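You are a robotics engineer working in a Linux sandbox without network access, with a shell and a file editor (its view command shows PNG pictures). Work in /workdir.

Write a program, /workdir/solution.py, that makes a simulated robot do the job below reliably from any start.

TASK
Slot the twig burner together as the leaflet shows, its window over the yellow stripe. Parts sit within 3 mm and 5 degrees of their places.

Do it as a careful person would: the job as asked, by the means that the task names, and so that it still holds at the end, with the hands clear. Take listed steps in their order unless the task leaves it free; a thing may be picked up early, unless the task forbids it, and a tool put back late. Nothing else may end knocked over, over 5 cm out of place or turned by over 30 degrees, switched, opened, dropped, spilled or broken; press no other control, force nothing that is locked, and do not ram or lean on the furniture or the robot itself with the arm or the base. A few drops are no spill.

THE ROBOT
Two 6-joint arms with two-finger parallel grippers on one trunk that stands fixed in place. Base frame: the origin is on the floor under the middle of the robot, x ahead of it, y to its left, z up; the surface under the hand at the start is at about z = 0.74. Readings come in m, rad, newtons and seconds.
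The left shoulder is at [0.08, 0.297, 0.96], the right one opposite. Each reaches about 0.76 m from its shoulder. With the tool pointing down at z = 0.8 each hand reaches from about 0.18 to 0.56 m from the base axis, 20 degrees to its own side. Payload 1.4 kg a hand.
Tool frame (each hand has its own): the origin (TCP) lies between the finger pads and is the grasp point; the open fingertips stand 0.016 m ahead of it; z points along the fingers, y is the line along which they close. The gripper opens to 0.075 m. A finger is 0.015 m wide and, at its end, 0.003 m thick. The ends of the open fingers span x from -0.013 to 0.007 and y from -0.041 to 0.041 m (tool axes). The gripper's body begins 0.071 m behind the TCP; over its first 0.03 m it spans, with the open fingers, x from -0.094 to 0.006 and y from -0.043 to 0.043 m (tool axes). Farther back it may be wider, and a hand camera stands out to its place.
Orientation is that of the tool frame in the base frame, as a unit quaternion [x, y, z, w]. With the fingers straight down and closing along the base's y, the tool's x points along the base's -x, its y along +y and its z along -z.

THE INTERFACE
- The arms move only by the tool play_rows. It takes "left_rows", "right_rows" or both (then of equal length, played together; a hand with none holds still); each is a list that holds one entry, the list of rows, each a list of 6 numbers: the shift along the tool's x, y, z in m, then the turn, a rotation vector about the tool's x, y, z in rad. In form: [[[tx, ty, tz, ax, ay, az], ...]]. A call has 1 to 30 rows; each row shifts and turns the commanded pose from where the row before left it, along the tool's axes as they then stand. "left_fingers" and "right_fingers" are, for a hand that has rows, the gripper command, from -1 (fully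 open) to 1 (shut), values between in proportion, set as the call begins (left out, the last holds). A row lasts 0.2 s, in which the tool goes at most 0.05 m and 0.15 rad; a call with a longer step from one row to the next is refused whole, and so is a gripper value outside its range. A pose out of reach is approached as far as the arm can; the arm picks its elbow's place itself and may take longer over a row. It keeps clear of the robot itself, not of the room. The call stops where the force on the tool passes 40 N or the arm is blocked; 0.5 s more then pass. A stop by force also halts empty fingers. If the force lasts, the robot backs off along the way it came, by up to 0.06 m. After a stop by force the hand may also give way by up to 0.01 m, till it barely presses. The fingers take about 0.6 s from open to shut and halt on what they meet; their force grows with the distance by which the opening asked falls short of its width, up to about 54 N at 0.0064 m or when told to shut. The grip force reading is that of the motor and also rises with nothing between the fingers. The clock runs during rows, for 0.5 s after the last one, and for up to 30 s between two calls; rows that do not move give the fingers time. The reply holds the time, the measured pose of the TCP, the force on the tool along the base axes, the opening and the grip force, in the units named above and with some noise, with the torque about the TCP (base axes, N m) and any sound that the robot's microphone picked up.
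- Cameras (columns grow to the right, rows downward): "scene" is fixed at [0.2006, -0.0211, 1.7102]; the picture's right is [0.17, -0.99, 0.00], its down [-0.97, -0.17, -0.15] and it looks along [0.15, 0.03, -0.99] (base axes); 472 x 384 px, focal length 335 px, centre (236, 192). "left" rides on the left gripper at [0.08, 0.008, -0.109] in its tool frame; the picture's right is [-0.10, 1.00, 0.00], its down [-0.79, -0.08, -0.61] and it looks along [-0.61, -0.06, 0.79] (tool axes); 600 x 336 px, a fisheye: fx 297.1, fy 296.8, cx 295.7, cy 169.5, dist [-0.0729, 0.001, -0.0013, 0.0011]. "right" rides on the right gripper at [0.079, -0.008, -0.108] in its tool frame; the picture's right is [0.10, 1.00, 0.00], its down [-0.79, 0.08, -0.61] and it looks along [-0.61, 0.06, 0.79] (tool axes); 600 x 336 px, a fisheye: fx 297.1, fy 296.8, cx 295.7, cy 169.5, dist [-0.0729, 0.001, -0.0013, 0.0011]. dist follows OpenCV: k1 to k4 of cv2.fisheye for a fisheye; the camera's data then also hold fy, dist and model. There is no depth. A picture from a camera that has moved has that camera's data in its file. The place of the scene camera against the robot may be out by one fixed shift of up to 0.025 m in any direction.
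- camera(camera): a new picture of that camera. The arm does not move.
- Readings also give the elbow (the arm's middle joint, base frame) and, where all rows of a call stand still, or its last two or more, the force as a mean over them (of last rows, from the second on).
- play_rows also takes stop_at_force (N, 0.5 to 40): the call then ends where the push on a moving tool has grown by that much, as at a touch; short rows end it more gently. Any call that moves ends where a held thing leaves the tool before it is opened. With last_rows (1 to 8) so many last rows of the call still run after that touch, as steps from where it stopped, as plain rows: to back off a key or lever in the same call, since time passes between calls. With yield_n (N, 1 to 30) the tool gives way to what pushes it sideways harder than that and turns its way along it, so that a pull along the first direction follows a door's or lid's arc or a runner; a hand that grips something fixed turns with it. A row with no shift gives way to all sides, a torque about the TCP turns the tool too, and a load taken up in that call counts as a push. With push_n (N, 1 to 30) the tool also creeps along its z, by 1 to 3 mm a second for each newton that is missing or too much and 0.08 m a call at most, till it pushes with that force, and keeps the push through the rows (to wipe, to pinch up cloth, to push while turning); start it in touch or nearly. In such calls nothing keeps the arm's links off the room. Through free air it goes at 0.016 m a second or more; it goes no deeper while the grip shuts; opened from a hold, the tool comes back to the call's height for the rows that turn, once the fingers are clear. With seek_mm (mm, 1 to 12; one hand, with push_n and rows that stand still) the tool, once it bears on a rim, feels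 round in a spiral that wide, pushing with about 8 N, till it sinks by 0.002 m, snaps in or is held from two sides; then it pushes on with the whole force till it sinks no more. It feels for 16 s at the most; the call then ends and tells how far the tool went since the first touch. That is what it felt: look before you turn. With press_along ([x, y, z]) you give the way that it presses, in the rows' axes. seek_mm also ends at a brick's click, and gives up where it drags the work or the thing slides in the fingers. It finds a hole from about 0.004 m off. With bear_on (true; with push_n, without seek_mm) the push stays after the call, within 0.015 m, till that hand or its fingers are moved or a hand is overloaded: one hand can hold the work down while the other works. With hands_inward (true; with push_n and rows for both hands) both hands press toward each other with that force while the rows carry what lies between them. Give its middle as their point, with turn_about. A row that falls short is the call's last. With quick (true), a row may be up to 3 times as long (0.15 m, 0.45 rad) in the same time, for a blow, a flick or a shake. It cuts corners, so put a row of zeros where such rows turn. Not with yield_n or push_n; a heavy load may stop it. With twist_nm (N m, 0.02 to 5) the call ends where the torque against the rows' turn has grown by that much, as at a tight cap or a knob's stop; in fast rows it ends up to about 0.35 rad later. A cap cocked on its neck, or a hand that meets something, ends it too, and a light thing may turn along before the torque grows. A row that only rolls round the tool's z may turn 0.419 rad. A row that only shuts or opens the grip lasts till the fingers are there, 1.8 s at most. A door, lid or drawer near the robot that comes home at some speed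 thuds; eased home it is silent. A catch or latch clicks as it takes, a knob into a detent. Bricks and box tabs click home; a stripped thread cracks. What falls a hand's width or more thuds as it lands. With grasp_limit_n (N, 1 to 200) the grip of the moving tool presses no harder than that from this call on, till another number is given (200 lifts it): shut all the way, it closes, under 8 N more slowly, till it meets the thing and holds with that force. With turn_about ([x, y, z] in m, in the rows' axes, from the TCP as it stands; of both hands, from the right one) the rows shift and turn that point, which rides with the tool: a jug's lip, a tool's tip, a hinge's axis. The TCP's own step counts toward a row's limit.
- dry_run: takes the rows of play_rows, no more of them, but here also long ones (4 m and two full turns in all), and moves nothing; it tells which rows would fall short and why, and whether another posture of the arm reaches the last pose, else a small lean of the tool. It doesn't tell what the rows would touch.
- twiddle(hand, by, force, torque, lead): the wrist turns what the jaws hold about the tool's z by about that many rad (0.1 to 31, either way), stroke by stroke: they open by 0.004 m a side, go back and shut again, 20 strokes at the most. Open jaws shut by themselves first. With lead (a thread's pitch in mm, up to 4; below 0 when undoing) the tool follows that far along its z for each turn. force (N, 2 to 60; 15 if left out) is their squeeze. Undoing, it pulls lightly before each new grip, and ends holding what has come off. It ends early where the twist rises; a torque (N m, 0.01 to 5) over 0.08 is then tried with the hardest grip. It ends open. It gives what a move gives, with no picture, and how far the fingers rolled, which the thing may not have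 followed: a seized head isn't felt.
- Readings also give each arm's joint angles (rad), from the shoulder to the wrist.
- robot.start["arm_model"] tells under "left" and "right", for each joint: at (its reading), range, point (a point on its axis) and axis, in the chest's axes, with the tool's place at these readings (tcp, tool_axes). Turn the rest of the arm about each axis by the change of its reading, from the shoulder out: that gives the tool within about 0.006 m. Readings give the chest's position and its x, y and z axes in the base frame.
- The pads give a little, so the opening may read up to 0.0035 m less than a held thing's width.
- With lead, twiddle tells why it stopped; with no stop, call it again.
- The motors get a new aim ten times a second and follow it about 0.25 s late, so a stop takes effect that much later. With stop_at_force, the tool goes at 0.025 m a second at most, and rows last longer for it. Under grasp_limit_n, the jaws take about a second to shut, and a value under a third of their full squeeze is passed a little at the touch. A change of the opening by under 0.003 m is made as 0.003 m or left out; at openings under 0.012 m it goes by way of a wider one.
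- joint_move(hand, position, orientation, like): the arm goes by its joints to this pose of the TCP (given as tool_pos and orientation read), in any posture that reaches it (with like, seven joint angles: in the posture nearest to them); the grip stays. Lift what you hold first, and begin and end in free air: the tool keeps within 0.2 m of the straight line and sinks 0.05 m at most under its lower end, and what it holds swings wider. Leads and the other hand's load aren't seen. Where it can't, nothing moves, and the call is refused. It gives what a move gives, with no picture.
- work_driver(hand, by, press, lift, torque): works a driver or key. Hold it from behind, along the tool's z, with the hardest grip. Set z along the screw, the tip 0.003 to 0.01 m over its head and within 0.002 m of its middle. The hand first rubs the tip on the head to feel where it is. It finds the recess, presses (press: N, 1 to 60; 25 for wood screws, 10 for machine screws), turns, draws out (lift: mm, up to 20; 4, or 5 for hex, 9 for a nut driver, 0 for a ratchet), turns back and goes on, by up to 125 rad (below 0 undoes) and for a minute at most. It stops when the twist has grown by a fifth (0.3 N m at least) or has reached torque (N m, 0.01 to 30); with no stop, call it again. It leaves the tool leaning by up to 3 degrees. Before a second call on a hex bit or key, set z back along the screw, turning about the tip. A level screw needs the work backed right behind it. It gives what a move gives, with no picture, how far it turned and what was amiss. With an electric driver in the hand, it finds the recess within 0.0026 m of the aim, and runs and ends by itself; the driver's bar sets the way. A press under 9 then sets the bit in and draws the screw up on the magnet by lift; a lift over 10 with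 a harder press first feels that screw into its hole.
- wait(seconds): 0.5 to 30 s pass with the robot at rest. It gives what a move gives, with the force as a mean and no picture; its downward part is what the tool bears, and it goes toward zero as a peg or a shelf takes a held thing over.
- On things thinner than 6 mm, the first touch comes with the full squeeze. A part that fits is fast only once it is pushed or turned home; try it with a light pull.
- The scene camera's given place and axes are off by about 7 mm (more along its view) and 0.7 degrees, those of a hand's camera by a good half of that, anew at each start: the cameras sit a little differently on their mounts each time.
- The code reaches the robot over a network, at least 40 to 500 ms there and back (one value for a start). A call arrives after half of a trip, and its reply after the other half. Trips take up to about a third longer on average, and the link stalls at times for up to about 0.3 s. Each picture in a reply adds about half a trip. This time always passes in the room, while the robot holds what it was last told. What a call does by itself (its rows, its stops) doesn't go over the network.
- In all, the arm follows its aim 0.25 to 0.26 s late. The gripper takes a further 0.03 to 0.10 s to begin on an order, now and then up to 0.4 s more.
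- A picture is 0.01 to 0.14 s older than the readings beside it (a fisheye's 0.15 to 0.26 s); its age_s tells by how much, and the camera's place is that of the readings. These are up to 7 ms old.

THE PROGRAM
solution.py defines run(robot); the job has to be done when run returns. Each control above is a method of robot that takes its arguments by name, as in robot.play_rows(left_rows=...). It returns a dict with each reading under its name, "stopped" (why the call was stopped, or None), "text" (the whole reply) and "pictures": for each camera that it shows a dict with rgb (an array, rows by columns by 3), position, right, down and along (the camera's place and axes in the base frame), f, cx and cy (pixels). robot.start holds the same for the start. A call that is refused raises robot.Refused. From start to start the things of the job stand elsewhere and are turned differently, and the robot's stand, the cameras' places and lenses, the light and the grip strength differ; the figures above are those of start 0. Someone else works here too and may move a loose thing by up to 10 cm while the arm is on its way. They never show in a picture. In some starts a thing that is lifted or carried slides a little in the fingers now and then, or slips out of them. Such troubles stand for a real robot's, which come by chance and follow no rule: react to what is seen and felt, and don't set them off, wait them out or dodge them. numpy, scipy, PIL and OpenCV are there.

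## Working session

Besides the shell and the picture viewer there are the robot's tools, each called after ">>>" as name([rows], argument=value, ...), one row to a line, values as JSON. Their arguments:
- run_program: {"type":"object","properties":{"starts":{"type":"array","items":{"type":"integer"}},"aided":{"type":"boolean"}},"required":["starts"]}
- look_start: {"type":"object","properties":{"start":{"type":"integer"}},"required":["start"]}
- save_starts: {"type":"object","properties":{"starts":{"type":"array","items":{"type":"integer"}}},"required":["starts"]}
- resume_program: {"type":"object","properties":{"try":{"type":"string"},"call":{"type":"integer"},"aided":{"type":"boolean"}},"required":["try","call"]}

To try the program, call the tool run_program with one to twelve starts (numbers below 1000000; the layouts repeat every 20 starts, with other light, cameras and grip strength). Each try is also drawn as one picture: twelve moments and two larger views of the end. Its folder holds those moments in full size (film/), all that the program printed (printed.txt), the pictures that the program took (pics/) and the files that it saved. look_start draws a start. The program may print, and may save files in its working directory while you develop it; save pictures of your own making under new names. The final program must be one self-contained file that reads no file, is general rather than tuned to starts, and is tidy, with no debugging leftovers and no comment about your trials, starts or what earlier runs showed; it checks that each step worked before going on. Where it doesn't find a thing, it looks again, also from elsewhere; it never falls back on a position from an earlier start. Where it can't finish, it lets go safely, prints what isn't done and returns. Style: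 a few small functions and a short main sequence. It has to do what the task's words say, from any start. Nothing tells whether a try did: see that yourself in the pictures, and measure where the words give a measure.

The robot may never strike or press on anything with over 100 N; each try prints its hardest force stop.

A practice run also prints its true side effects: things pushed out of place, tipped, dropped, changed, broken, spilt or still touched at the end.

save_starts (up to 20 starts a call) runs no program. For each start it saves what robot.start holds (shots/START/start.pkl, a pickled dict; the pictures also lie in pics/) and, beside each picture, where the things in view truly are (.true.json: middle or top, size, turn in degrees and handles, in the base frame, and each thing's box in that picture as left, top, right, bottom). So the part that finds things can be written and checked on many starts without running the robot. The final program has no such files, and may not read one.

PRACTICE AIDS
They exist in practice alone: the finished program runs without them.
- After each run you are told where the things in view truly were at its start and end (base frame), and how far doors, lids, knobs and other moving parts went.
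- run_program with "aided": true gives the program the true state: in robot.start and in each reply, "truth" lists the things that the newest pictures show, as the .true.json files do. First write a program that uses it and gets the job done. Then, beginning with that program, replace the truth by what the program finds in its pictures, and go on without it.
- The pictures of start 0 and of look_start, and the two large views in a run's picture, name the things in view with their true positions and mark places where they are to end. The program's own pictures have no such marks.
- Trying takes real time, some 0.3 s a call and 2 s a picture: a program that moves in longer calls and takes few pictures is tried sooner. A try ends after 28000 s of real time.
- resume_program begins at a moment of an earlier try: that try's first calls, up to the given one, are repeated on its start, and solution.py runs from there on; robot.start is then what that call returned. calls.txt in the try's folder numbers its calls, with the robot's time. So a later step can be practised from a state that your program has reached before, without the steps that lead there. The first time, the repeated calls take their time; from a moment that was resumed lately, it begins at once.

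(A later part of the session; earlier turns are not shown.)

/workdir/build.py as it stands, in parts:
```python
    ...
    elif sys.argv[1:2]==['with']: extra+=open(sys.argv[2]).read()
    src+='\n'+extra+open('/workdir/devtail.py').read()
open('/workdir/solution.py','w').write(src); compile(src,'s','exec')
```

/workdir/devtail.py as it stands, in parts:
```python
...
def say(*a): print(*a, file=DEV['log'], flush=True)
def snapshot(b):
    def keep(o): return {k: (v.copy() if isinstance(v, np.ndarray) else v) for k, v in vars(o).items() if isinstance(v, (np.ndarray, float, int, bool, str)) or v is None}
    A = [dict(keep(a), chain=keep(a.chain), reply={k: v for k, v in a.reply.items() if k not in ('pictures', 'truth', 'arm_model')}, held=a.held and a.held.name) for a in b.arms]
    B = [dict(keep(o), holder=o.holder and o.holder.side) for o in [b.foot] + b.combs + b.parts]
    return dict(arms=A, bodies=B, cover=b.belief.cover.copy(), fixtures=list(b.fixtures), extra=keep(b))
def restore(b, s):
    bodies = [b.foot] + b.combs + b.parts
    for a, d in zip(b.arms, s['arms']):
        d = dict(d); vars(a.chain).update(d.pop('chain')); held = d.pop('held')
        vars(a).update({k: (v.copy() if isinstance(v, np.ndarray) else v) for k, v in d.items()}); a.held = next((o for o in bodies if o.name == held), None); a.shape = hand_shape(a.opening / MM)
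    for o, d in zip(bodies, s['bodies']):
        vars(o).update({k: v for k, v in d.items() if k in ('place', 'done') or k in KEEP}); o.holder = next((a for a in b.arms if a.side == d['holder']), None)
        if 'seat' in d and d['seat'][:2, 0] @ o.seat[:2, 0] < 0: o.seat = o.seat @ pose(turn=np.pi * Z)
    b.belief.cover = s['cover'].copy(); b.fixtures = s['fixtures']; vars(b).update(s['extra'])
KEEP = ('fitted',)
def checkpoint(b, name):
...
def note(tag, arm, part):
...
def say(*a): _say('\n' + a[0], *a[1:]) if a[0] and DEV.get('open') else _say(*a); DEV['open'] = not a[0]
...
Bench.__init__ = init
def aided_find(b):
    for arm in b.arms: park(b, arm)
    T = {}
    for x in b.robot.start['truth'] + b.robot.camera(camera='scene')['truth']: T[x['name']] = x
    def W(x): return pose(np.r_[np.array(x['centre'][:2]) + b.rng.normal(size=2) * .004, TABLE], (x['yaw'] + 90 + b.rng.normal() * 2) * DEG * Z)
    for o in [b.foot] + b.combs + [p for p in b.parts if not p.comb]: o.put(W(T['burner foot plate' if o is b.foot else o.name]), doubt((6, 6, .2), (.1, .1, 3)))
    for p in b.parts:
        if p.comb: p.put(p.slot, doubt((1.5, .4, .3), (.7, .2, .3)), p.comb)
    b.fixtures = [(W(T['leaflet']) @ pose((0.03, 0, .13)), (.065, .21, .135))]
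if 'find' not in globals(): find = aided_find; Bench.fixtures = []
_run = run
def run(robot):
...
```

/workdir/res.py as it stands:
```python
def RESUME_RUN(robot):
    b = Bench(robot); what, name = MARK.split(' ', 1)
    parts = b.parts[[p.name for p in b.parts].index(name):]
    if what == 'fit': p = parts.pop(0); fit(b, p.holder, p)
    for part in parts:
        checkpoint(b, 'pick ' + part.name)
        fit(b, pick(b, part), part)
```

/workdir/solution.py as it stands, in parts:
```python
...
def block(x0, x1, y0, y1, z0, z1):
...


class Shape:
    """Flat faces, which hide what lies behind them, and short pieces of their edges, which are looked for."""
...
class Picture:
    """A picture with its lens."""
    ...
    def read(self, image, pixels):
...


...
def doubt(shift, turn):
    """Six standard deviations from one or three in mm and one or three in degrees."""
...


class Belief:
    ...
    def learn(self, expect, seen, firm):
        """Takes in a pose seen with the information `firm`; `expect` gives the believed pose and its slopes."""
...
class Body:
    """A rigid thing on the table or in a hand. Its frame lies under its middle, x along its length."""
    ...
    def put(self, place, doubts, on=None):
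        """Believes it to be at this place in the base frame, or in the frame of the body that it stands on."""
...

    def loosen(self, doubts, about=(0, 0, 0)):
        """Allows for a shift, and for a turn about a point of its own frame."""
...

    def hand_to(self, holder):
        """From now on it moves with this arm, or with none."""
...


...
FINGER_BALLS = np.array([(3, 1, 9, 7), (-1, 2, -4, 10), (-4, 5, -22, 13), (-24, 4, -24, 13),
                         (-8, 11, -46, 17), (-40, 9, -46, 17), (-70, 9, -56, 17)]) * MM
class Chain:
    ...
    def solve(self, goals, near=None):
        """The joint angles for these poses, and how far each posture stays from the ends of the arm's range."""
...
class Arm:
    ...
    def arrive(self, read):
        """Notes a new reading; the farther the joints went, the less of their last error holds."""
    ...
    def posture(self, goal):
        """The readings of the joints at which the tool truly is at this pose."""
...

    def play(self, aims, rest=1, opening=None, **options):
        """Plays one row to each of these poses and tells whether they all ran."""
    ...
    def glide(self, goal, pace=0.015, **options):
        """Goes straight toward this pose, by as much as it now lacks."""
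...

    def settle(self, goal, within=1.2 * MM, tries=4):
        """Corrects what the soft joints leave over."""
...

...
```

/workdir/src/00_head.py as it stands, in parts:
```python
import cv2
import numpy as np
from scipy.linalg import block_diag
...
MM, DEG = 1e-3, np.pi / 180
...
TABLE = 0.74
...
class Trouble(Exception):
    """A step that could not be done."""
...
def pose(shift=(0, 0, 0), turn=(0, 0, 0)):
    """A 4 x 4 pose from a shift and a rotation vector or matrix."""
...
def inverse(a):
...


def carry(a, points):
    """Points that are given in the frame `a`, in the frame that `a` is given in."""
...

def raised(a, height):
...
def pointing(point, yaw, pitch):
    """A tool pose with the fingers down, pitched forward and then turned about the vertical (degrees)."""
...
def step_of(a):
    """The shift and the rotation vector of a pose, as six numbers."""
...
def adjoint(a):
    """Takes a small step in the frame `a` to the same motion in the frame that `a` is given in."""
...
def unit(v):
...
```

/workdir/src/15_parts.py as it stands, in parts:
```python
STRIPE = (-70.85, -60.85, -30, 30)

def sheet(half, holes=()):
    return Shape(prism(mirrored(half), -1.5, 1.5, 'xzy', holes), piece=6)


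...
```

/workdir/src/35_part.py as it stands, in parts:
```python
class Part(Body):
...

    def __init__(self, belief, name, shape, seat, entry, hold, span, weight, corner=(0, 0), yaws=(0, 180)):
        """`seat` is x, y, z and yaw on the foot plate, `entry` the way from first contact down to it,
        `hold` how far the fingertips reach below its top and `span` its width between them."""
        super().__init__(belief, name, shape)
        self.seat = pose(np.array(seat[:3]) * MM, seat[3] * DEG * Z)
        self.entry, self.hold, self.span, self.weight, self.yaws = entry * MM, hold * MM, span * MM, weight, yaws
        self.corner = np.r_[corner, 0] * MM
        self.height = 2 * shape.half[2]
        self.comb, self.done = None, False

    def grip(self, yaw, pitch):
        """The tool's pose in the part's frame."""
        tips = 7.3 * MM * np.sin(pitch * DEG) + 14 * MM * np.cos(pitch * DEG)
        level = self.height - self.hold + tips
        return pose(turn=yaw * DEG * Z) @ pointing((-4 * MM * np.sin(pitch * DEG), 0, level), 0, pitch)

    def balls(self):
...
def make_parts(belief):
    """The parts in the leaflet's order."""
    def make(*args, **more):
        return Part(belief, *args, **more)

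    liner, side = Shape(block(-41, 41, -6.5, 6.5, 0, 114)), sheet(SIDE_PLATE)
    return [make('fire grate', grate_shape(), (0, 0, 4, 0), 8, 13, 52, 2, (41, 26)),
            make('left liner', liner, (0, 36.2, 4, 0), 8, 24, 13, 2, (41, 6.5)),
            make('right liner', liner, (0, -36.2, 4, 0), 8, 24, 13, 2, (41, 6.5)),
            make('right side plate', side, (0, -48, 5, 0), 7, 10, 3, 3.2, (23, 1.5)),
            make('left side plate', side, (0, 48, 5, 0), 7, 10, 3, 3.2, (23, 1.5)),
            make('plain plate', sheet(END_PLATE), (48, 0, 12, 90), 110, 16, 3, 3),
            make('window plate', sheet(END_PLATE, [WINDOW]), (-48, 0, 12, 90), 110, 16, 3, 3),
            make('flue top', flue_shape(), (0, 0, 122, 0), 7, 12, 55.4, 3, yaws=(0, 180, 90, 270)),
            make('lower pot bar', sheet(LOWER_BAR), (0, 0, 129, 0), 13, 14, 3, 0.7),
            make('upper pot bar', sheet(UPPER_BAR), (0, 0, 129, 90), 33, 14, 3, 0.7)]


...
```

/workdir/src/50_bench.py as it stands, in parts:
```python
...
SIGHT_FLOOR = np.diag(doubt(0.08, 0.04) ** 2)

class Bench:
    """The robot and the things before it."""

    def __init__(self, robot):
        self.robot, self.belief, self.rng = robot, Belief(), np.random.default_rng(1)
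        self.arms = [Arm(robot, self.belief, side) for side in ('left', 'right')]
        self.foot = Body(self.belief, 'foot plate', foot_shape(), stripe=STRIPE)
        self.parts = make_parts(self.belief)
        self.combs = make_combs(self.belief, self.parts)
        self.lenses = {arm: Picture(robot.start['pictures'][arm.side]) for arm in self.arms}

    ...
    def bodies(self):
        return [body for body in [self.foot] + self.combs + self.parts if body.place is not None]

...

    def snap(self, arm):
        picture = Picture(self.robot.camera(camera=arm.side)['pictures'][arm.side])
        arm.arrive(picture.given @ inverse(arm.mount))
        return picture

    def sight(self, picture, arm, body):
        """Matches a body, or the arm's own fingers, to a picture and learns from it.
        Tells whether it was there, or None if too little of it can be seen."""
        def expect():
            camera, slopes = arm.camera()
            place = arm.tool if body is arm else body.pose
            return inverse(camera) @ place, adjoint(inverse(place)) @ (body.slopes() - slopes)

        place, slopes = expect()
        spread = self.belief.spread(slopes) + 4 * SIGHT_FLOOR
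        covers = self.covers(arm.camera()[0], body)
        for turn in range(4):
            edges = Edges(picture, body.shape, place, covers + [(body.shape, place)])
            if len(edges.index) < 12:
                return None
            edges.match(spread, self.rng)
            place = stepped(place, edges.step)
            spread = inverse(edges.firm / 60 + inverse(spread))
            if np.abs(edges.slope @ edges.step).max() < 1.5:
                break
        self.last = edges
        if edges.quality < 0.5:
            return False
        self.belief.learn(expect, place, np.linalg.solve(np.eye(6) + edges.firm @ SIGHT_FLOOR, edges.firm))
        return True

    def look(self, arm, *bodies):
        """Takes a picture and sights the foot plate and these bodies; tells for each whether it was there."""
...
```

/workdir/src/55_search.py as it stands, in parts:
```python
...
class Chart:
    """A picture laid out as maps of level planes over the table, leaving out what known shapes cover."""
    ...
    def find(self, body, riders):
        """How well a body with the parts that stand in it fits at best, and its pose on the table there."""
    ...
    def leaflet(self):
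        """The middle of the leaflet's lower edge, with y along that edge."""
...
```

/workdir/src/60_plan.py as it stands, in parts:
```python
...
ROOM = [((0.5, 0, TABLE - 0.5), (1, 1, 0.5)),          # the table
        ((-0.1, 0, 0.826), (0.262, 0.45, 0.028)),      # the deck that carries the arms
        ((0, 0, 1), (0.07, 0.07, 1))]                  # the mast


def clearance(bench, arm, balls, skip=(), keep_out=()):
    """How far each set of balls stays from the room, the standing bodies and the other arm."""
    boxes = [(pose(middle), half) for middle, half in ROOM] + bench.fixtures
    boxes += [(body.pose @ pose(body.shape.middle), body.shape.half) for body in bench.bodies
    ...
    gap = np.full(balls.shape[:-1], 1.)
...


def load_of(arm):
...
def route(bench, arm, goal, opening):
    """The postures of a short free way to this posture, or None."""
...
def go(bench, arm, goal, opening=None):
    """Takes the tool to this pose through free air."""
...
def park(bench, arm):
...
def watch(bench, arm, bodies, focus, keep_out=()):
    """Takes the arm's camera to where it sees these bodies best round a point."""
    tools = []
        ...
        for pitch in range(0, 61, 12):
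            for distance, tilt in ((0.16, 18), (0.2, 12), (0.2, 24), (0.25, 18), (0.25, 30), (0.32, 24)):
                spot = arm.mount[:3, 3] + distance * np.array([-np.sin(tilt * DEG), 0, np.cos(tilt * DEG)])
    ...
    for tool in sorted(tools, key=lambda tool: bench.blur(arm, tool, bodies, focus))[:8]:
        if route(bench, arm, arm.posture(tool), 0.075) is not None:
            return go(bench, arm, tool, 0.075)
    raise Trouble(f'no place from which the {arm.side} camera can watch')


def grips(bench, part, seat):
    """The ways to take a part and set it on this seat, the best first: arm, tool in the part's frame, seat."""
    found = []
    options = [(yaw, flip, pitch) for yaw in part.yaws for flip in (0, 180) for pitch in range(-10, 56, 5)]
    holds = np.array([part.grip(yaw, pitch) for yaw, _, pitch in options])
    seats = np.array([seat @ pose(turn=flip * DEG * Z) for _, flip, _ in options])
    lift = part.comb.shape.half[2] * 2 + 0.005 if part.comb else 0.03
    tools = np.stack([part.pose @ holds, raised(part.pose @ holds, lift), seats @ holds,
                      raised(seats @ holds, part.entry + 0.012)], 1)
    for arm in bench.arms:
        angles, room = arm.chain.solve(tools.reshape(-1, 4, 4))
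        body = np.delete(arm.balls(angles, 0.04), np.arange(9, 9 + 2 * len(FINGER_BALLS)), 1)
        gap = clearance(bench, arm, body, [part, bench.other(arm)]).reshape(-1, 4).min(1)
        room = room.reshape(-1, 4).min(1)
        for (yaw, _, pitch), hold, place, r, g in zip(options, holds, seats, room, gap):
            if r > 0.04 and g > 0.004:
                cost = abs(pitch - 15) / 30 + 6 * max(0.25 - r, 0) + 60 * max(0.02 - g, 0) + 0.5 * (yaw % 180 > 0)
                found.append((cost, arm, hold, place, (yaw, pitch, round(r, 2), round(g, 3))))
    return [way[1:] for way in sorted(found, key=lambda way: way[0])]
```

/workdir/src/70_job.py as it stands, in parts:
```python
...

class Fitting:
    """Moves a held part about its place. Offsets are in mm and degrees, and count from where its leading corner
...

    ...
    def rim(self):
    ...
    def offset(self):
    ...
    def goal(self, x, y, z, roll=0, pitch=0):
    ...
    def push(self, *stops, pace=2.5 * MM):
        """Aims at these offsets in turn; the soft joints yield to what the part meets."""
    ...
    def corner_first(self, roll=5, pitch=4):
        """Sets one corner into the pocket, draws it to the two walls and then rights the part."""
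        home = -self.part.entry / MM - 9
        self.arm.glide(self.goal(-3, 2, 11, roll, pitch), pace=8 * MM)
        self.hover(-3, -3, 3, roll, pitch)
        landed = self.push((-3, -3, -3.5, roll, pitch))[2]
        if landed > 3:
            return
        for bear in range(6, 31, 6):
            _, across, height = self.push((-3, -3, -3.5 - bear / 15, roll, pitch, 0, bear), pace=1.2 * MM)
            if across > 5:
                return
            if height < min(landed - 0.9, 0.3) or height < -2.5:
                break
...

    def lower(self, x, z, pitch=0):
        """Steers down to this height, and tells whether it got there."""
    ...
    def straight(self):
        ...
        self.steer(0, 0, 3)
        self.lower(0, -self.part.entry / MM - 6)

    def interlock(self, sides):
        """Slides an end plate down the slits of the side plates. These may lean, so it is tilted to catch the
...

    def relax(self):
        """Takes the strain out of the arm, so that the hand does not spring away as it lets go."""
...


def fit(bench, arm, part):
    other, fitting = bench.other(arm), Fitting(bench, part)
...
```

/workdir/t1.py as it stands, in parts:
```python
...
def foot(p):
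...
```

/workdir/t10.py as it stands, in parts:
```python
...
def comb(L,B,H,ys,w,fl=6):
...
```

```bash
cd /workdir && git init -q 2>/dev/null; git add src *.py >/dev/null 2>&1; git commit -qm a >/dev/null 2>&1; git mv src/55_search.py src/45_search.py; cat > /tmp/e.py <<'E'
def sub(p,*pairs):
    s=open(p).read()
    for a,b in zip(pairs[::2],pairs[1::2]):
        assert a in s,(p,a); s=s.replace(a,b)
    open(p,'w').write(s)
E
cp /tmp/e.py ed.py; cat > /tmp/e1.py <<'E'
from ed import sub
sub('src/15_parts.py',"STRIPE = (-70.85, -60.85, -30, 30)\n\n","\nSTRIPE = (-70.85, -60.85, -30, 30)\n\n\n")
sub('src/35_part.py',"corner=(0, 0), yaws=(0, 180)):","corner=(0, 0), yaws=(0, 180), shifts=(0,)):",
"self.comb, self.done = None, False","self.shifts, self.comb, self.taken, self.done = shifts, None, False, False",
"def grip(self, yaw, pitch):","def grip(self, yaw, pitch, shift):",
"pointing((-4 * MM * np.sin(pitch * DEG), 0, level)","pointing(((shift - 4 * np.sin(pitch * DEG)) * MM, 0, level)",
"13, 14, 3, 0.7)","13, 14, 3, 0.7, shifts=(0, 20, 35))","33, 14, 3, 0.7)","33, 14, 3, 0.7, shifts=(20, -30, 35))")
sub('src/50_bench.py','''class Bench:''','''class Overhead(Body):
    """The fixed camera."""
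    side = 'scene'

    def camera(self):
        return self.pose, self.slopes()


def relative(eye, body):
    """The believed pose of a body, or of a tool, in a camera's frame, and its slopes."""
    camera, slopes = eye.camera()
    place = body.tool if body is eye else body.pose
    return inverse(camera) @ place, adjoint(inverse(place)) @ (body.slopes() - slopes)


class Bench:''',
'''        self.lenses =''','''        self.leaflet = Body(self.belief, 'leaflet', Shape(block(0, 100, -240, 240, 0, 297), piece=200))
        self.overhead = Overhead(self.belief, 'scene camera', None)
        self.overhead.put(Picture(robot.start['pictures']['scene']).given, doubt(17, 0.7))
        self.wary = True
        self.lenses =''',
"[self.foot] + self.combs + self.parts if","[self.foot, self.leaflet] + self.combs + self.parts if",
'''    def snap(self, arm):
        picture = Picture(self.robot.camera(camera=arm.side)['pictures'][arm.side])
        arm.arrive(picture.given @ inverse(arm.mount))
        return picture
''','''    def riders(self, comb):
        return [part for part in self.parts if part.comb is comb and not part.taken]

    def rack(self, comb):
        """Believes the parts of a comb to stand in their slots."""
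        for part in self.riders(comb):
            part.put(part.slot, doubt((2, 0.4, 0.3), (0.8, 0.2, 0.3)), comb)

    def snap(self, eye):
        picture = Picture(self.robot.camera(camera=eye.side)['pictures'][eye.side])
        if eye in self.arms:
            eye.arrive(picture.given @ inverse(eye.mount))
        return picture

    def chart(self, picture, eye, but=()):
        cube = np.vstack([np.eye(3), -np.eye(3)])
        covers = [carry(body.pose, body.shape.a) for body in self.bodies if body not in but]
        covers += [ball[:3] + ball[3] * cube for arm in self.arms if arm is not eye for ball in arm.balls(arm.angles, arm.opening)]
        return Chart(picture, eye.camera()[0], covers)

    def search(self, picture, eye, body, moved=True):
        """Looks for a thing all over a picture, and tells whether it was there."""
        riders, camera = self.riders(body), eye.camera()[0]
        score, place = self.chart(picture, eye, [body] + riders if moved else self.bodies).find(body, riders)
        say('  search', eye.side, body.name, round(float(score), 2), step_of(place)[[0, 1, 5]] * (1e3, 1e3, 1 / DEG))
        if score < 0.28:
            return False
        if moved:
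            body.put(place, doubt((60, 60, 0.2), (0.1, 0.1, 20)))
        sight = unit(carry(inverse(place), camera[:3, 3]))
        firm = block_diag((np.eye(3) - np.outer(sight, sight)) / 0.004 ** 2, np.diag(Z) / (2.5 * DEG) ** 2)
        self.belief.learn(lambda: relative(eye, body), inverse(camera) @ place, firm)
        self.rack(body)
        return True
''',
'''        def expect():
            camera, slopes = arm.camera()
            place = arm.tool if body is arm else body.pose
            return inverse(camera) @ place, adjoint(inverse(place)) @ (body.slopes() - slopes)

        place, slopes = expect()
''','''        place, slopes = relative(arm, body)
''',"self.belief.learn(expect, place, np.linalg.solve(np.eye(6) + edges.firm @ SIGHT_FLOOR, edges.firm))","firm = np.linalg.solve(np.eye(6) + edges.firm @ SIGHT_FLOOR, edges.firm)\n        self.belief.learn(lambda: relative(arm, body), place, firm)")
sub('src/60_plan.py',"for middle, half in ROOM] + bench.fixtures","for middle, half in ROOM + [UNSEEN] * bench.wary]",
"# the mast\n","# the mast\nUNSEEN = ((0.5, 0, TABLE), (0.33, 0.5, 0.16))          # where things may stand that have not been found\n",
'''        if route(bench, arm, arm.posture(tool), 0.075) is not None:
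            return go(bench, arm, tool, 0.075)
    raise Trouble(f'no place from which the {arm.side} camera can watch')
''','''        with suppress(Trouble):
            go(bench, arm, tool, 0.075)
            return True
    return False
''','best round a point."""','best round a point; tells whether it got there."""',
"(0.25, 30), (0.32, 24))","(0.25, 30), (0.32, 24), (0.36, 20))")
s=open('src/60_plan.py').read(); a=s.index('def grips')
s=s[:a]+'''def grips(bench, part, seat):
    """The ways to take a part and set it on this seat, the best first: arm, tool in the part's frame, seat."""
    found = []
    options = list(product(part.yaws, range(-10, 56, 5), part.shifts, (0, 180)))
    holds = np.array([part.grip(*option[:3]) for option in options])
    seats = np.array([seat @ pose(turn=option[3] * DEG * Z) for option in options])
    lift = part.comb.shape.half[2] * 2 + 0.008 if part.comb else 0.03
    tools = np.stack([part.pose @ holds, raised(part.pose @ holds, lift), seats @ holds,
                      raised(seats @ holds, part.entry + 0.02)], 1)
    for arm in bench.arms:
        angles, room = arm.chain.solve(tools.reshape(-1, 4, 4))
        body = np.delete(arm.balls(angles, 0.04), np.arange(9, 9 + 2 * len(FINGER_BALLS)), 1)
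        gap = clearance(bench, arm, body, [part, bench.other(arm)]).reshape(-1, 4).min(1)
        room = room.reshape(-1, 4).min(1)
        for (yaw, pitch, shift, _), hold, place, r, g in zip(options, holds, seats, room, gap):
            if r > 0.04 and g > 0.004:
                cost = (abs(pitch - 15) / 30 + 6 * max(0.25 - r, 0) + 60 * max(0.02 - g, 0)
                        + 0.5 * (yaw % 180 > 0) + abs(shift) / 60)
                found.append((cost, arm, hold, place, (yaw, pitch, shift, round(float(r), 2), round(float(g), 3))))
    return [way[1:] for way in sorted(found, key=lambda way: way[0])]
'''
open('src/60_plan.py','w').write(s)
sub('src/00_head.py',"import cv2\n","from contextlib import suppress\nfrom itertools import product\n\nimport cv2\n")
s=open('src/70_job.py').read(); a=s.index('class Fitting'); b=s.index('def fit(')
fitting=s[a:b]
open('src/65_fitting.py','w').write('\n\n# ---------------------------------------------------------------- slotting in\n\n'+fitting.rstrip()+'\n')
sub('src/65_fitting.py','''        self.lower(0, -self.part.entry / MM - 6)
''','''        home = -self.part.entry / MM
        self.lag = self.arm.aim @ inverse(self.arm.tool)
        if self.push((0, 0, -4))[2] > -2:
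            for bear in (5, 10, 15, 20, 0, -5, -10, -15, -20, -25):
                if self.push((0, 0, -4, 0, 0, 0, bear), pace=1.2 * MM)[2] < -2:
                    break
            else:
                return
            self.push((0, 0, -6))
        self.lower(0, home - 6)
''')
open('src/70_job.py','w').write('''

# ---------------------------------------------------------------- finding

def withdraw(bench):
    """Lifts the empty hands over whatever may stand about, and parks them."""
    for arm in bench.arms:
        if arm.tool[2, 3] < 0.93:
            arm.glide(raised(arm.tool, 0.93 - arm.tool[2, 3]))
    bench.wary = True
    for arm in bench.arms:
        park(bench, arm)


def locate(bench, things):
    """Searches the table for these things, with the fixed camera and then with those on the hands."""
    withdraw(bench)
    picture = bench.snap(bench.overhead)
    if bench.leaflet.place is None:
        edge = bench.chart(picture, bench.overhead).leaflet() @ pose(turn=24 * DEG * Y)
        bench.leaflet.put(inverse(bench.overhead.pose) @ edge, doubt(3, 1), bench.overhead)
    missing = [thing for thing in things if not bench.search(picture, bench.overhead, thing)]
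    for (x, y), arm in product(((0.32, 0.1), (0.24, 0.18), (0.42, 0.2)), bench.arms):
        if missing:
            go(bench, arm, pointing((x, y * np.sign(arm.chain.points[0, 1]), 0.97), 0, 0), 0.075)
            picture = bench.snap(arm)
            missing = [thing for thing in missing if not bench.search(picture, arm, thing)]
            park(bench, arm)
    if missing:
        raise Trouble(f'the {missing[0].name} is not to be found')


def survey(bench):
    """Finds everything, and learns from the foot plate how far each arm is from its readings."""
    things = [bench.foot] + bench.combs + [bench.parts[7], bench.parts[0]]
    for arm in bench.arms:
        bench.sight(bench.lenses[arm], arm, arm)
    locate(bench, things)
    for arm in bench.arms:
        for _ in range(4):
            watch(bench, arm, [bench.foot], bench.foot.pose[:3, 3])
            picture = bench.snap(arm)
            if bench.search(picture, arm, bench.foot, moved=False) and bench.sight(picture, arm, bench.foot):
                break
        else:
            raise Trouble(f'the {arm.side} camera does not find the foot plate')
        with suppress(Trouble):
            go(bench, arm, pointing((0.33, 0.17 * np.sign(arm.chain.points[0, 1]), 0.98), 0, 0))
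        bench.look(arm, arm, *things, *bench.parts)
        park(bench, arm)
    bench.wary = False


def in_place(bench, arm, part, shift):
    """Looks at a part that waits to be taken, allowing for a shift; tells whether it is still there."""
    thing = part.comb or part
    thing.loosen(doubt((shift, shift, 0), (0, 0, shift * 0.7)))
    bench.rack(thing)
    seen = bench.look(arm, thing, part)
    return bool(seen[part]) and seen[thing] is not False


# ---------------------------------------------------------------- taking and fitting

def choose_grip(bench, part):
    ways = grips(bench, part, bench.foot.pose @ part.seat)
    if not ways:
        raise Trouble(f'no hand reaches both the {part.name} and its place')
    say('  grip', ways[0][0].side, ways[0][3])
    return ways[0][:3]


def take(bench, part):
    """One try at taking a part up; tells whether the hand now holds it."""
    arm = choose_grip(bench, part)[0]
    park(bench, bench.other(arm))
    watch(bench, arm, [part], carry(part.pose, part.height * Z))
    if not in_place(bench, arm, part, 3):
        return False
    arm, hold, seat = choose_grip(bench, part)
    park(bench, bench.other(arm))
    opening = min(part.span + (0.02 if part.comb else 0.024), 0.075)
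    go(bench, arm, raised(part.pose @ hold, part.hold + 0.025), opening)
    if not in_place(bench, arm, part, 1.5):
        return False
    for height in (part.hold + 0.006, 0):
        arm.glide(raised(part.pose @ hold, height))
        arm.settle(raised(part.pose @ hold, height))
        if not in_place(bench, arm, part, 0.7):
            return False
    arm.settle(part.pose @ hold)
    arm.grip(0)
    note('gripped', arm, part)
    if abs(arm.opening - part.span + 0.0005) > 0.002:
        arm.grip(opening)
        return False
    part.hand_to(arm)
    arm.held, part.taken, part.seat = part, True, inverse(bench.foot.pose) @ seat
    part.loosen(doubt(1.5, 1.5), part.height * Z)
    clear = raised(arm.tool, 0.012 + (2 * part.comb.shape.half[2] if part.comb else 0.02))
    arm.glide(clear, rest=2)
    arm.settle(clear, 4 * MM, 2)
    check_hold(bench, arm)
    note('lifted', arm, part)
    return True


def check_hold(bench, arm, *eyes):
    """Sees how the held part now sits in the fingers."""
    part = arm.held
    for slide in (0.7, 3, 8):
        part.loosen(doubt((slide, 0.1, slide), (0.1, slide, 0.1)), part.height * Z)
        if all([bench.look(eye, part)[part] is not False for eye in (arm,) + eyes]):
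            return


def pick(bench, part):
    for _ in range(5):
        if take(bench, part):
            return
        locate(bench, [part.comb or part])
        bench.wary = False
    raise Trouble(f'the {part.name} could not be taken up')


def post_lookout(bench, fitting, sides):
    """Brings the free hand's camera to where it sees the part go in; returns that arm, if it found a place."""
    part, arm, depth = fitting.part, fitting.arm, fitting.part.entry / MM
    tools = [fitting.goal(0, 0, z) for z in (-depth, -depth / 2, 35)] + [fitting.goal(0, 0, 0, 6, 5)]
    swept = [arm.balls(arm.posture(tool), 0.03, load_of(arm)) for tool in tools]
    other = bench.other(arm)
    return [other] if watch(bench, other, [part, bench.foot] + sides, fitting.rim[:3, 3], swept) else []


def fit(bench, part):
    arm, fitting = part.holder, Fitting(bench, part)
    go(bench, arm, fitting.goal(0, 20 * (part.corner.any() and part.comb is not None), 22))
    check_hold(bench, arm)
    sides = bench.parts[3:5] if part in bench.parts[5:7] else []
    lookout = post_lookout(bench, fitting, sides)
    checkpoint(bench, 'fit ' + part.name)
    for attempt in range(8):
        for side in sides:
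            side.loosen(doubt(0.2, (0.5 if bench.parts[5].done else 2.5, 0, 0.3)))
        for eye in lookout + [arm]:
            bench.look(eye, part, *(sides or [body for body in bench.parts if body.done]))
        fitting.interlock(sides) if sides else fitting.corner_first() if part.corner.any() else fitting.straight()
        if fitting.offset[2] < 3 - part.entry / MM:
            check_hold(bench, arm, *lookout)
            note('tried', arm, part)
            if fitting.offset[2] < 2 - part.entry / MM:
                return release(bench, arm, lookout)
        arm.glide(raised(arm.tool, (22 - fitting.offset[2]) * MM), pace=8 * MM)
        check_hold(bench, arm)
        note('missed', arm, part)
    raise Trouble(f'the {part.name} does not go in')


def release(bench, arm, lookout):
    """Takes the strain out of the arm, so that the hand does not spring away, and lets go of a seated part."""
    part, arm.held = arm.held, None
    arm.play([arm.read])
    arm.grip(min(part.span + 0.016, 0.075))
    part.put(part.seat, doubt(0.5, (3 if part in bench.parts[3:5] else 0.5, 0.4, 0.4)), bench.foot)
    arm.glide(raised(arm.tool, 0.045))
    for eye in lookout + [arm]:
        bench.look(eye, part)
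    note('left', arm, part)
    part.done = True
    park(bench, bench.other(arm))


def run(robot):
    bench = Bench(robot)
    survey(bench)
    for part in bench.parts:
        checkpoint(bench, 'pick ' + part.name)
        pick(bench, part)
        fit(bench, part)
    withdraw(bench)
''')
s=open('src/65_fitting.py').read(); a=s.index('    def relax'); open('src/65_fitting.py','w').write(s[:a].rstrip()+'\n')
sub('devtail.py',"for o in [b.foot] + b.combs + b.parts]\n    return dict(arms=A, bodies=B, cover=b.belief.cover.copy(), fixtures=list(b.fixtures), extra=keep(b))","for o in [b.foot] + b.combs + b.parts + [b.leaflet, b.overhead]]\n    return dict(arms=A, bodies=B, cover=b.belief.cover.copy(), extra=keep(b))",
"bodies = [b.foot] + b.combs + b.parts\n","bodies = [b.foot] + b.combs + b.parts + [b.leaflet, b.overhead]\n","b.fixtures = s['fixtures']; ","","KEEP = ('fitted',)","KEEP = ('taken',)")
s=open('devtail.py').read(); a=s.index('def aided_find'); b=s.index('_run = run'); open('devtail.py','w').write(s[:a]+s[b:])
sub('res.py',"fit(b, p.holder, p)","fit(b, p)","fit(b, pick(b, part), part)","pick(b, part); fit(b, part)\n    withdraw(b)")
E
PYTHONPATH=. python3 /tmp/e1.py && python3 build.py && python3 -m pyflakes solution.py 2>&1 | head
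```

```text
python3.13: No module named pyflakes
bash: git: command not found
```

>>> run_program(starts=[24,21,23])

```text
start 24: the program ran to its end; ended at 813 s after 546 calls; force stops 0; side effects: none; picture: runs/025_start24/film.png
truly, at the start (base frame, m): side plate middle [0.446, 0.246, 0.808], turned 0.0 degrees; side plate middle [0.446, 0.21, 0.808], turned 0.0 degrees; plain plate middle [0.446, 0.174, 0.801], turned 0.0 degrees; window plate middle [0.446, 0.138, 0.801], turned 0.0 degrees; fire grate middle [0.416, -0.316, 0.752], turned -107.0 degrees; firebrick liner middle [0.424, -0.113, 0.803], turned -70.0 degrees; firebrick liner middle [0.442, -0.162, 0.803], turned -70.0 degrees; flue top middle [0.267, -0.144, 0.75], turned 152.0 degrees; lower pot bar middle [0.298, 0.229, 0.762], turned 2.0 degrees; upper pot bar middle [0.299, 0.189, 0.762], turned 2.0 degrees; liner comb middle [0.433, -0.137, 0.752], turned -70.0 degrees; burner foot plate middle [0.375, 0.025, 0.746], turned -90.0 degrees; leaflet middle [0.646, -0.034, 0.873], turned -96.0 degrees; bar comb middle [0.299, 0.209, 0.749], turned -88.0 degrees; plate comb middle [0.446, 0.192, 0.756], turned -90.0 degrees; blanket middle [0.419, -0.477, 0.763], its own corners [[0.283, -0.474, 0.741], [0.389, -0.522, 0.741], [0.487, -0.43, 0.745], [0.446, -0.562, 0.741]], 21% lying open
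truly, at the end (base frame, m): side plate middle [0.374, -0.023, 0.807], turned 0.0 degrees; side plate middle [0.374, 0.073, 0.807], turned 0.0 degrees; plain plate middle [0.423, 0.026, 0.807], turned -90.0 degrees; window plate middle [0.327, 0.026, 0.807], turned -90.0 degrees; fire grate middle [0.375, 0.026, 0.756], turned -90.0 degrees; firebrick liner middle [0.375, 0.061, 0.801], turned -90.0 degrees; firebrick liner middle [0.375, -0.004, 0.801], turned -90.0 degrees; flue top middle [0.375, 0.025, 0.872], turned 90.0 degrees; lower pot bar middle [0.375, 0.025, 0.884], turned 0.0 degrees; upper pot bar middle [0.375, 0.025, 0.884], turned -90.0 degrees; blanket middle [0.419, -0.477, 0.763], its own corners [[0.283, -0.474, 0.741], [0.389, -0.522, 0.741], [0.487, -0.43, 0.745], [0.446, -0.562, 0.741]], 21% lying open; bar comb middle [0.299, 0.211, 0.749], turned -89.0 degrees; plate comb middle [0.446, 0.193, 0.756], turned -90.0 degrees; liner comb middle [0.433, -0.137, 0.752], turned -70.0 degrees
calls 546 pics 140 cpu 36

start 21: the program ran to its end; ended at 892 s after 538 calls; force stops 0; side effects: none; picture: runs/025_start21/film.png
truly, at the start (base frame, m): side plate middle [0.437, 0.353, 0.808], turned 9.0 degrees; side plate middle [0.443, 0.317, 0.808], turned 9.0 degrees; plain plate middle [0.448, 0.281, 0.801], turned 9.0 degrees; window plate middle [0.454, 0.246, 0.801], turned 9.0 degrees; fire grate middle [0.236, 0.15, 0.752], turned 139.0 degrees; firebrick liner middle [0.491, -0.005, 0.803], turned -89.0 degrees; firebrick liner middle [0.492, -0.057, 0.803], turned -89.0 degrees; flue top middle [0.299, -0.068, 0.75], turned 114.0 degrees; lower pot bar middle [0.251, 0.342, 0.762], turned 17.0 degrees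; upper pot bar middle [0.263, 0.303, 0.762], turned 17.0 degrees; bar comb middle [0.257, 0.322, 0.749], turned -73.0 degrees; burner foot plate middle [0.375, 0.125, 0.746], turned -90.0 degrees; plate comb middle [0.446, 0.299, 0.756], turned -81.0 degrees; liner comb middle [0.491, -0.031, 0.752], turned -89.0 degrees; leaflet middle [0.665, 0.151, 0.873], turned -93.0 degrees
truly, at the end (base frame, m): side plate middle [0.376, 0.077, 0.807], turned 0.0 degrees; side plate middle [0.374, 0.172, 0.807], turned 0.0 degrees; plain plate middle [0.423, 0.124, 0.807], turned -89.0 degrees; window plate middle [0.327, 0.124, 0.807], turned -89.0 degrees; fire grate middle [0.375, 0.125, 0.756], turned 90.0 degrees; firebrick liner middle [0.375, 0.161, 0.801], turned -90.0 degrees; firebrick liner middle [0.374, 0.096, 0.801], turned -90.0 degrees; flue top middle [0.375, 0.124, 0.872], turned 90.0 degrees; lower pot bar middle [0.375, 0.124, 0.884], turned 0.0 degrees; upper pot bar middle [0.375, 0.124, 0.884], turned -90.0 degrees; bar comb middle [0.257, 0.322, 0.749], turned -74.0 degrees; blanket middle [0.419, -0.377, 0.763], its own corners [[0.283, -0.374, 0.741], [0.389, -0.422, 0.741], [0.487, -0.33, 0.745], [0.446, -0.462, 0.741]], 21% lying open; plate comb middle [0.445, 0.299, 0.756], turned -81.0 degrees; burner foot plate middle [0.375, 0.125, 0.746], turned -90.0 degrees
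calls 538 pics 143 cpu 36

start 23: the program ran to its end; ended at 117 s after 75 calls; force stops 0; side effects: none; picture: runs/025_start23/film.png
truly, at the start (base frame, m): side plate middle [0.521, 0.197, 0.808], turned 0.0 degrees; side plate middle [0.521, 0.161, 0.808], turned 0.0 degrees; plain plate middle [0.521, 0.125, 0.801], turned 0.0 degrees; window plate middle [0.521, 0.089, 0.801], turned 0.0 degrees; fire grate middle [0.336, -0.241, 0.752], turned 147.0 degrees; firebrick liner middle [0.602, -0.165, 0.803], turned -94.0 degrees; firebrick liner middle [0.598, -0.217, 0.803], turned -94.0 degrees; flue top middle [0.466, -0.236, 0.75], turned -94.0 degrees; lower pot bar middle [0.338, 0.102, 0.762], turned -13.0 degrees; upper pot bar middle [0.329, 0.063, 0.762], turned -13.0 degrees; blanket middle [0.519, -0.527, 0.763], its own corners [[0.383, -0.524, 0.741], [0.489, -0.572, 0.741], [0.587, -0.48, 0.745], [0.546, -0.612, 0.741]], 21% lying open; bar comb middle [0.333, 0.082, 0.749], turned -103.0 degrees
truly, at the end (base frame, m): side plate middle [0.521, 0.197, 0.808], turned 0.0 degrees; side plate middle [0.521, 0.161, 0.808], turned 0.0 degrees; plain plate middle [0.521, 0.125, 0.801], turned 0.0 degrees; window plate middle [0.521, 0.089, 0.801], turned 0.0 degrees; fire grate middle [0.475, -0.025, 0.756], turned 90.0 degrees; firebrick liner middle [0.573, -0.057, 0.755], turned 0.0 degrees; firebrick liner middle [0.598, -0.217, 0.803], turned -94.0 degrees; flue top middle [0.466, -0.236, 0.75], turned -94.0 degrees; lower pot bar middle [0.338, 0.102, 0.762], turned -13.0 degrees; upper pot bar middle [0.329, 0.063, 0.762], turned -13.0 degrees; burner foot plate middle [0.475, -0.025, 0.746], turned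 -90.0 degrees; liner comb middle [0.6, -0.192, 0.752], turned -94.0 degrees; leaflet middle [0.771, 0.009, 0.873], turned -89.0 degrees; plate comb middle [0.521, 0.143, 0.756], turned -90.0 degrees; bar comb middle [0.333, 0.082, 0.749], turned -103.0 degrees
<run_path>.Trouble: the right arm was stopped on its way
calls 75 pics 22 cpu 15
```

```bash
cd /workdir; for r in runs/025*; do echo $r; grep -E 'search|grip |missed|left off|!|Trouble|Error|File' $r/log.txt | sed 's/  */ /g; s/\[ /\[/g; s/ sd .*//' | cut -c1-200; done
```

```text
runs/025_start21
 search scene foot plate 0.72 [367.5 142.5 0. ]
 search scene liner comb 0.56 [482.5 -10. 0. ]
 search scene plate comb 0.47 [435. 315. 10.]
 search scene bar comb 0.55 [250. 337.5 15. ]
 search scene flue top 0.49 [295. -47.5 25. ]
 search scene fire grate 0.58 [232.5 167.5 50. ]
 search left foot plate 0.65 [382.5 117.5 0. ]
 search right foot plate 0.68 [375. 115. 5.]
 grip left (0, -5, 0, 0.55, 0.019)
 grip left (0, -5, 0, 0.55, 0.019)
 > missed off [-6. -3.3 8.7] [-0.4 1.5 -0.4]
 > left off [-0.7 -0.6 -0.3] [-0. -0.1 0.1]
 grip left (0, 25, 0, 0.37, 0.045)
 grip left (0, 25, 0, 0.34, 0.044)
 > left off [0.1 -0.1 -0.1] [0.2 0. -0.1]
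 grip right (0, 20, 0, 0.31, 0.051)
 grip right (0, 20, 0, 0.31, 0.049)
 > left off [0.2 -0. -0.1] [0.1 0.1 0.1]
 grip left (0, 15, 0, 0.66, 0.063)
 grip left (0, 15, 0, 0.66, 0.063)
 > missed off [-0.3 1.4 12.5] [0.2 0.2 0.2]
 > left off [0.1 -0.2 -0.1] [0. 0.1 0.1]
 grip left (0, 15, 0, 0.66, 0.071)
 grip left (0, 15, 0, 0.66, 0.072)
 > left off [0.1 -0.1 -0.2] [-0. -0.1 0.1]
 grip left (0, 25, 0, 0.26, 0.046)
 grip left (0, 25, 0, 0.26, 0.046)
 > left off [0.3 -0.1 0.2] [0.1 0.1 -0. ]
 grip left (0, 15, 0, 0.3, 0.05)
 grip left (0, 15, 0, 0.3, 0.05)
 > missed off [-2.1 -7.4 131.5] [-1.3 6.6 0.4]
 > missed off [-0.5 -1.8 123. ] [-0.4 -5.8 0.1]
 > left off [0.1 0.2 -0. ] [-0.2 0. 0.4]
 grip left (0, 15, 0, 0.63, 0.024)
 grip left (0, 15, 0, 0.63, 0.025)
 > missed off [0.8 -16.7 17.6] [-5.6 0.1 0.6]
 > missed off [1. -15.5 16.2] [-5. 0.3 0.4]
 > left off [0.1 -0.1 0.1] [0.3 -0.1 -0. ]
 grip left (0, 0, 35, 0.2, 0.03)
 grip left (0, 5, 35, 0.2, 0.019)
 > left off [-0.1 -0.7 -0.5] [0.2 -0.1 -0.2]
 grip left (0, 5, 35, 0.25, 0.027)
 grip left (0, 5, 35, 0.25, 0.027)
 > left off [0.1 0.1 -0.3] [-0.2 0.1 -0.1]
runs/025_start23
 search scene foot plate 0.62 [487.5 -17.5 0. ]
 search scene liner comb 0.5 [607.5 -182.5 -5. ]
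 search scene plate comb 0.53 [532.5 147.5 0. ]
 search scene bar comb 0.57 [350. 90. -15.]
 search scene flue top 0.63 [477.5 -225. -5. ]
 search scene fire grate 0.57 [350. -230. 55.]
 search left foot plate 0.66 [485. -37.5 -5. ]
 search right foot plate 0.54 [485. -15. -5.]
 grip right (0, 15, 0, 0.62, 0.051)
 grip right (0, 15, 0, 0.61, 0.053)
 > left off [0.7 -0. 0.2] [-0. 0.3 0. ]
 grip right (0, 25, 0, 0.25, 0.042)
 grip right (0, 25, 0, 0.25, 0.042)
 ! 75 play_rows stopped in row 5 (right hand): the held thing left the tool; the commanded pose is now the measured one stopped in row 5 (right hand): the held thing left the tool; the commanded pose 
 File "solution.py", line 1375, in run
 File "solution.py", line 1303, in run
 File "solution.py", line 1261, in fit
 File "solution.py", line 959, in go
<run_path>.Trouble: the right arm was stopped on its way
runs/025_start24
 search scene foot plate 0.71 [372.5 12.5 0. ]
 search scene liner comb 0.54 [432.5 -152.5 20. ]
 search scene plate comb 0.59 [445. 177.5 0. ]
 search scene bar comb 0.65 [297.5 195. 0. ]
 search scene flue top 0.53 [265. -160. 60.]
 search scene fire grate 0.64 [415. -332.5 -20. ]
 search left foot plate 0.49 [357.5 30. 5. ]
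 search right foot plate 0.63 [382.5 45. 5. ]
 grip right (0, 15, 0, 0.81, 0.049)
 grip right (0, 15, 0, 0.81, 0.049)
 > left off [-0. 0.5 -0.3] [-0. 0.1 -0.2]
 grip right (0, 15, 0, 0.44, 0.044)
 grip right (0, 15, 0, 0.44, 0.044)
 > left off [0.3 -0.1 -0.3] [0. 0.2 -0. ]
 grip right (0, 15, 0, 0.63, 0.052)
 grip right (0, 15, 0, 0.63, 0.053)
 > left off [0. 0.2 -0.1] [-0.2 0. -0.1]
 grip left (0, 15, 0, 0.48, 0.063)
 grip left (0, 15, 0, 0.48, 0.062)
 > left off [0. 0.3 0.8] [5.9 0. -0. ]
 grip left (0, 15, 0, 0.63, 0.073)
 grip left (0, 15, 0, 0.63, 0.074)
 > missed off [4.7 -1.3 13.6] [-0.3 -0.6 -0.1]
 > left off [0.2 0.1 -0.5] [-1.6 0. -0.2]
 grip left (0, 25, 0, 0.23, 0.052)
 grip left (0, 25, 0, 0.23, 0.052)
 > left off [0. -0.1 0.2] [-0.2 0. 0. ]
 grip left (0, 15, 0, 0.27, 0.045)
 grip left (0, 15, 0, 0.27, 0.045)
 > missed off [6.1 1.3 128. ] [-0.3 6.3 0.1]
 > missed off [6.5 3. 131.3] [0.1 5.9 -0. ]
 > missed off [6. 1.8 127.2] [-0. 6.2 0.2]
 > missed off [-3.2 4.4 133.5] [0.2 -6.2 0.3]
 > left off [-0.3 -0. -0. ] [0. -0.2 -0.2]
 grip right (0, 10, 0, 0.31, 0.018)
 grip right (0, 10, 0, 0.31, 0.018)
 > left off [-0. 0.3 0.2] [-0. -0.1 0.2]
 grip left (0, 15, 20, 0.42, 0.024)
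 grip left (0, 10, 0, 0.35, 0.018)
 > left off [0.1 -0.3 -0.6] [0. -0.1 -0.2]
 grip left (0, 15, 20, 0.31, 0.025)
 grip left (0, 15, 20, 0.31, 0.025)
 > left off [-0.1 0. -0.5] [0. 0. -0.2]
```

```bash
cd /workdir && for r in runs/025*; do stat -c '%w %y %n' $r $r/film.png $r/log.txt | cut -c12-19,48-55,72-; done; ls runs/025_start23 runs/025_start23/film; tail -8 runs/025_start23/calls.txt | cut -c1-200; ./lg 025_start23 | tail -12
```

```text
13:40:0614:09:19 runs/025_start21
14:09:1900:00:00 runs/025_start21/film.png
13:40:0614:08:40 runs/025_start21/log.txt
13:40:0613:43:38 runs/025_start23
13:43:3800:00:00 runs/025_start23/film.png
13:40:0713:43:27 runs/025_start23/log.txt
13:40:0714:06:44 runs/025_start24
14:06:4400:00:00 runs/025_start24/film.png
13:40:0714:06:03 runs/025_start24/log.txt
runs/025_start23:
calls.txt
dev.pkl
film
film.png
log.txt
pics
printed.txt
solution.py

runs/025_start23/film:
00_0s.png
01_16s.png
02_23s.png
03_36s.png
04_47s.png
05_59s.png
06_65s.png
07_80s.png
08_92s.png
09_104s.png
10_110s.png
11_117s.png
68 107.7 s play_rows
69 108.7 s play_rows
70 110.4 s play_rows
71 112.1 s play_rows
72 113.3 s play_rows
73 114.4 s play_rows
74 114.6 s camera
75 116.9 s play_rows
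 > left off [0.7 -0. 0.2] [-0. 0.3 0. ] F [-0.4 -0.2 0.1] w 0.0676 lag [-1.6 -6.4 -2.9] tcp in part [-3.3 -5.3 68.4] call 51
== mark pick left liner call 52
 grip right (0, 25, 0, 0.25, 0.042)
 grip right (0, 25, 0, 0.25, 0.042)
 > gripped off [128.7 -176.8 1.9] [-0.1 0. -3.9] F [-0.7 0.1 0.6] w 0.0127 lag [-0.6 -7.2 -2.4] tcp in part [-2.2 -0.1 105.5] call 70
 > lifted off [130.1 -179.5 36.2] [-0.5 -0.5 -3. ] F [-1.4 -1. -2.1] w 0.0127 lag [-8.7 -13.5 -21.9] tcp in part [-2.1 -0.4 106.3] call 74
 ! 75 play_rows stopped in row 5 (right hand): the held thing left the tool; the commanded pose is now the measured one stopped in row 5 (right hand): the held thing left the tool; the commanded pose 
 File "solution.py", line 1375, in run
 File "solution.py", line 1303, in run
 File "solution.py", line 1261, in fit
 File "solution.py", line 959, in go
<run_path>.Trouble: the right arm was stopped on its way
```

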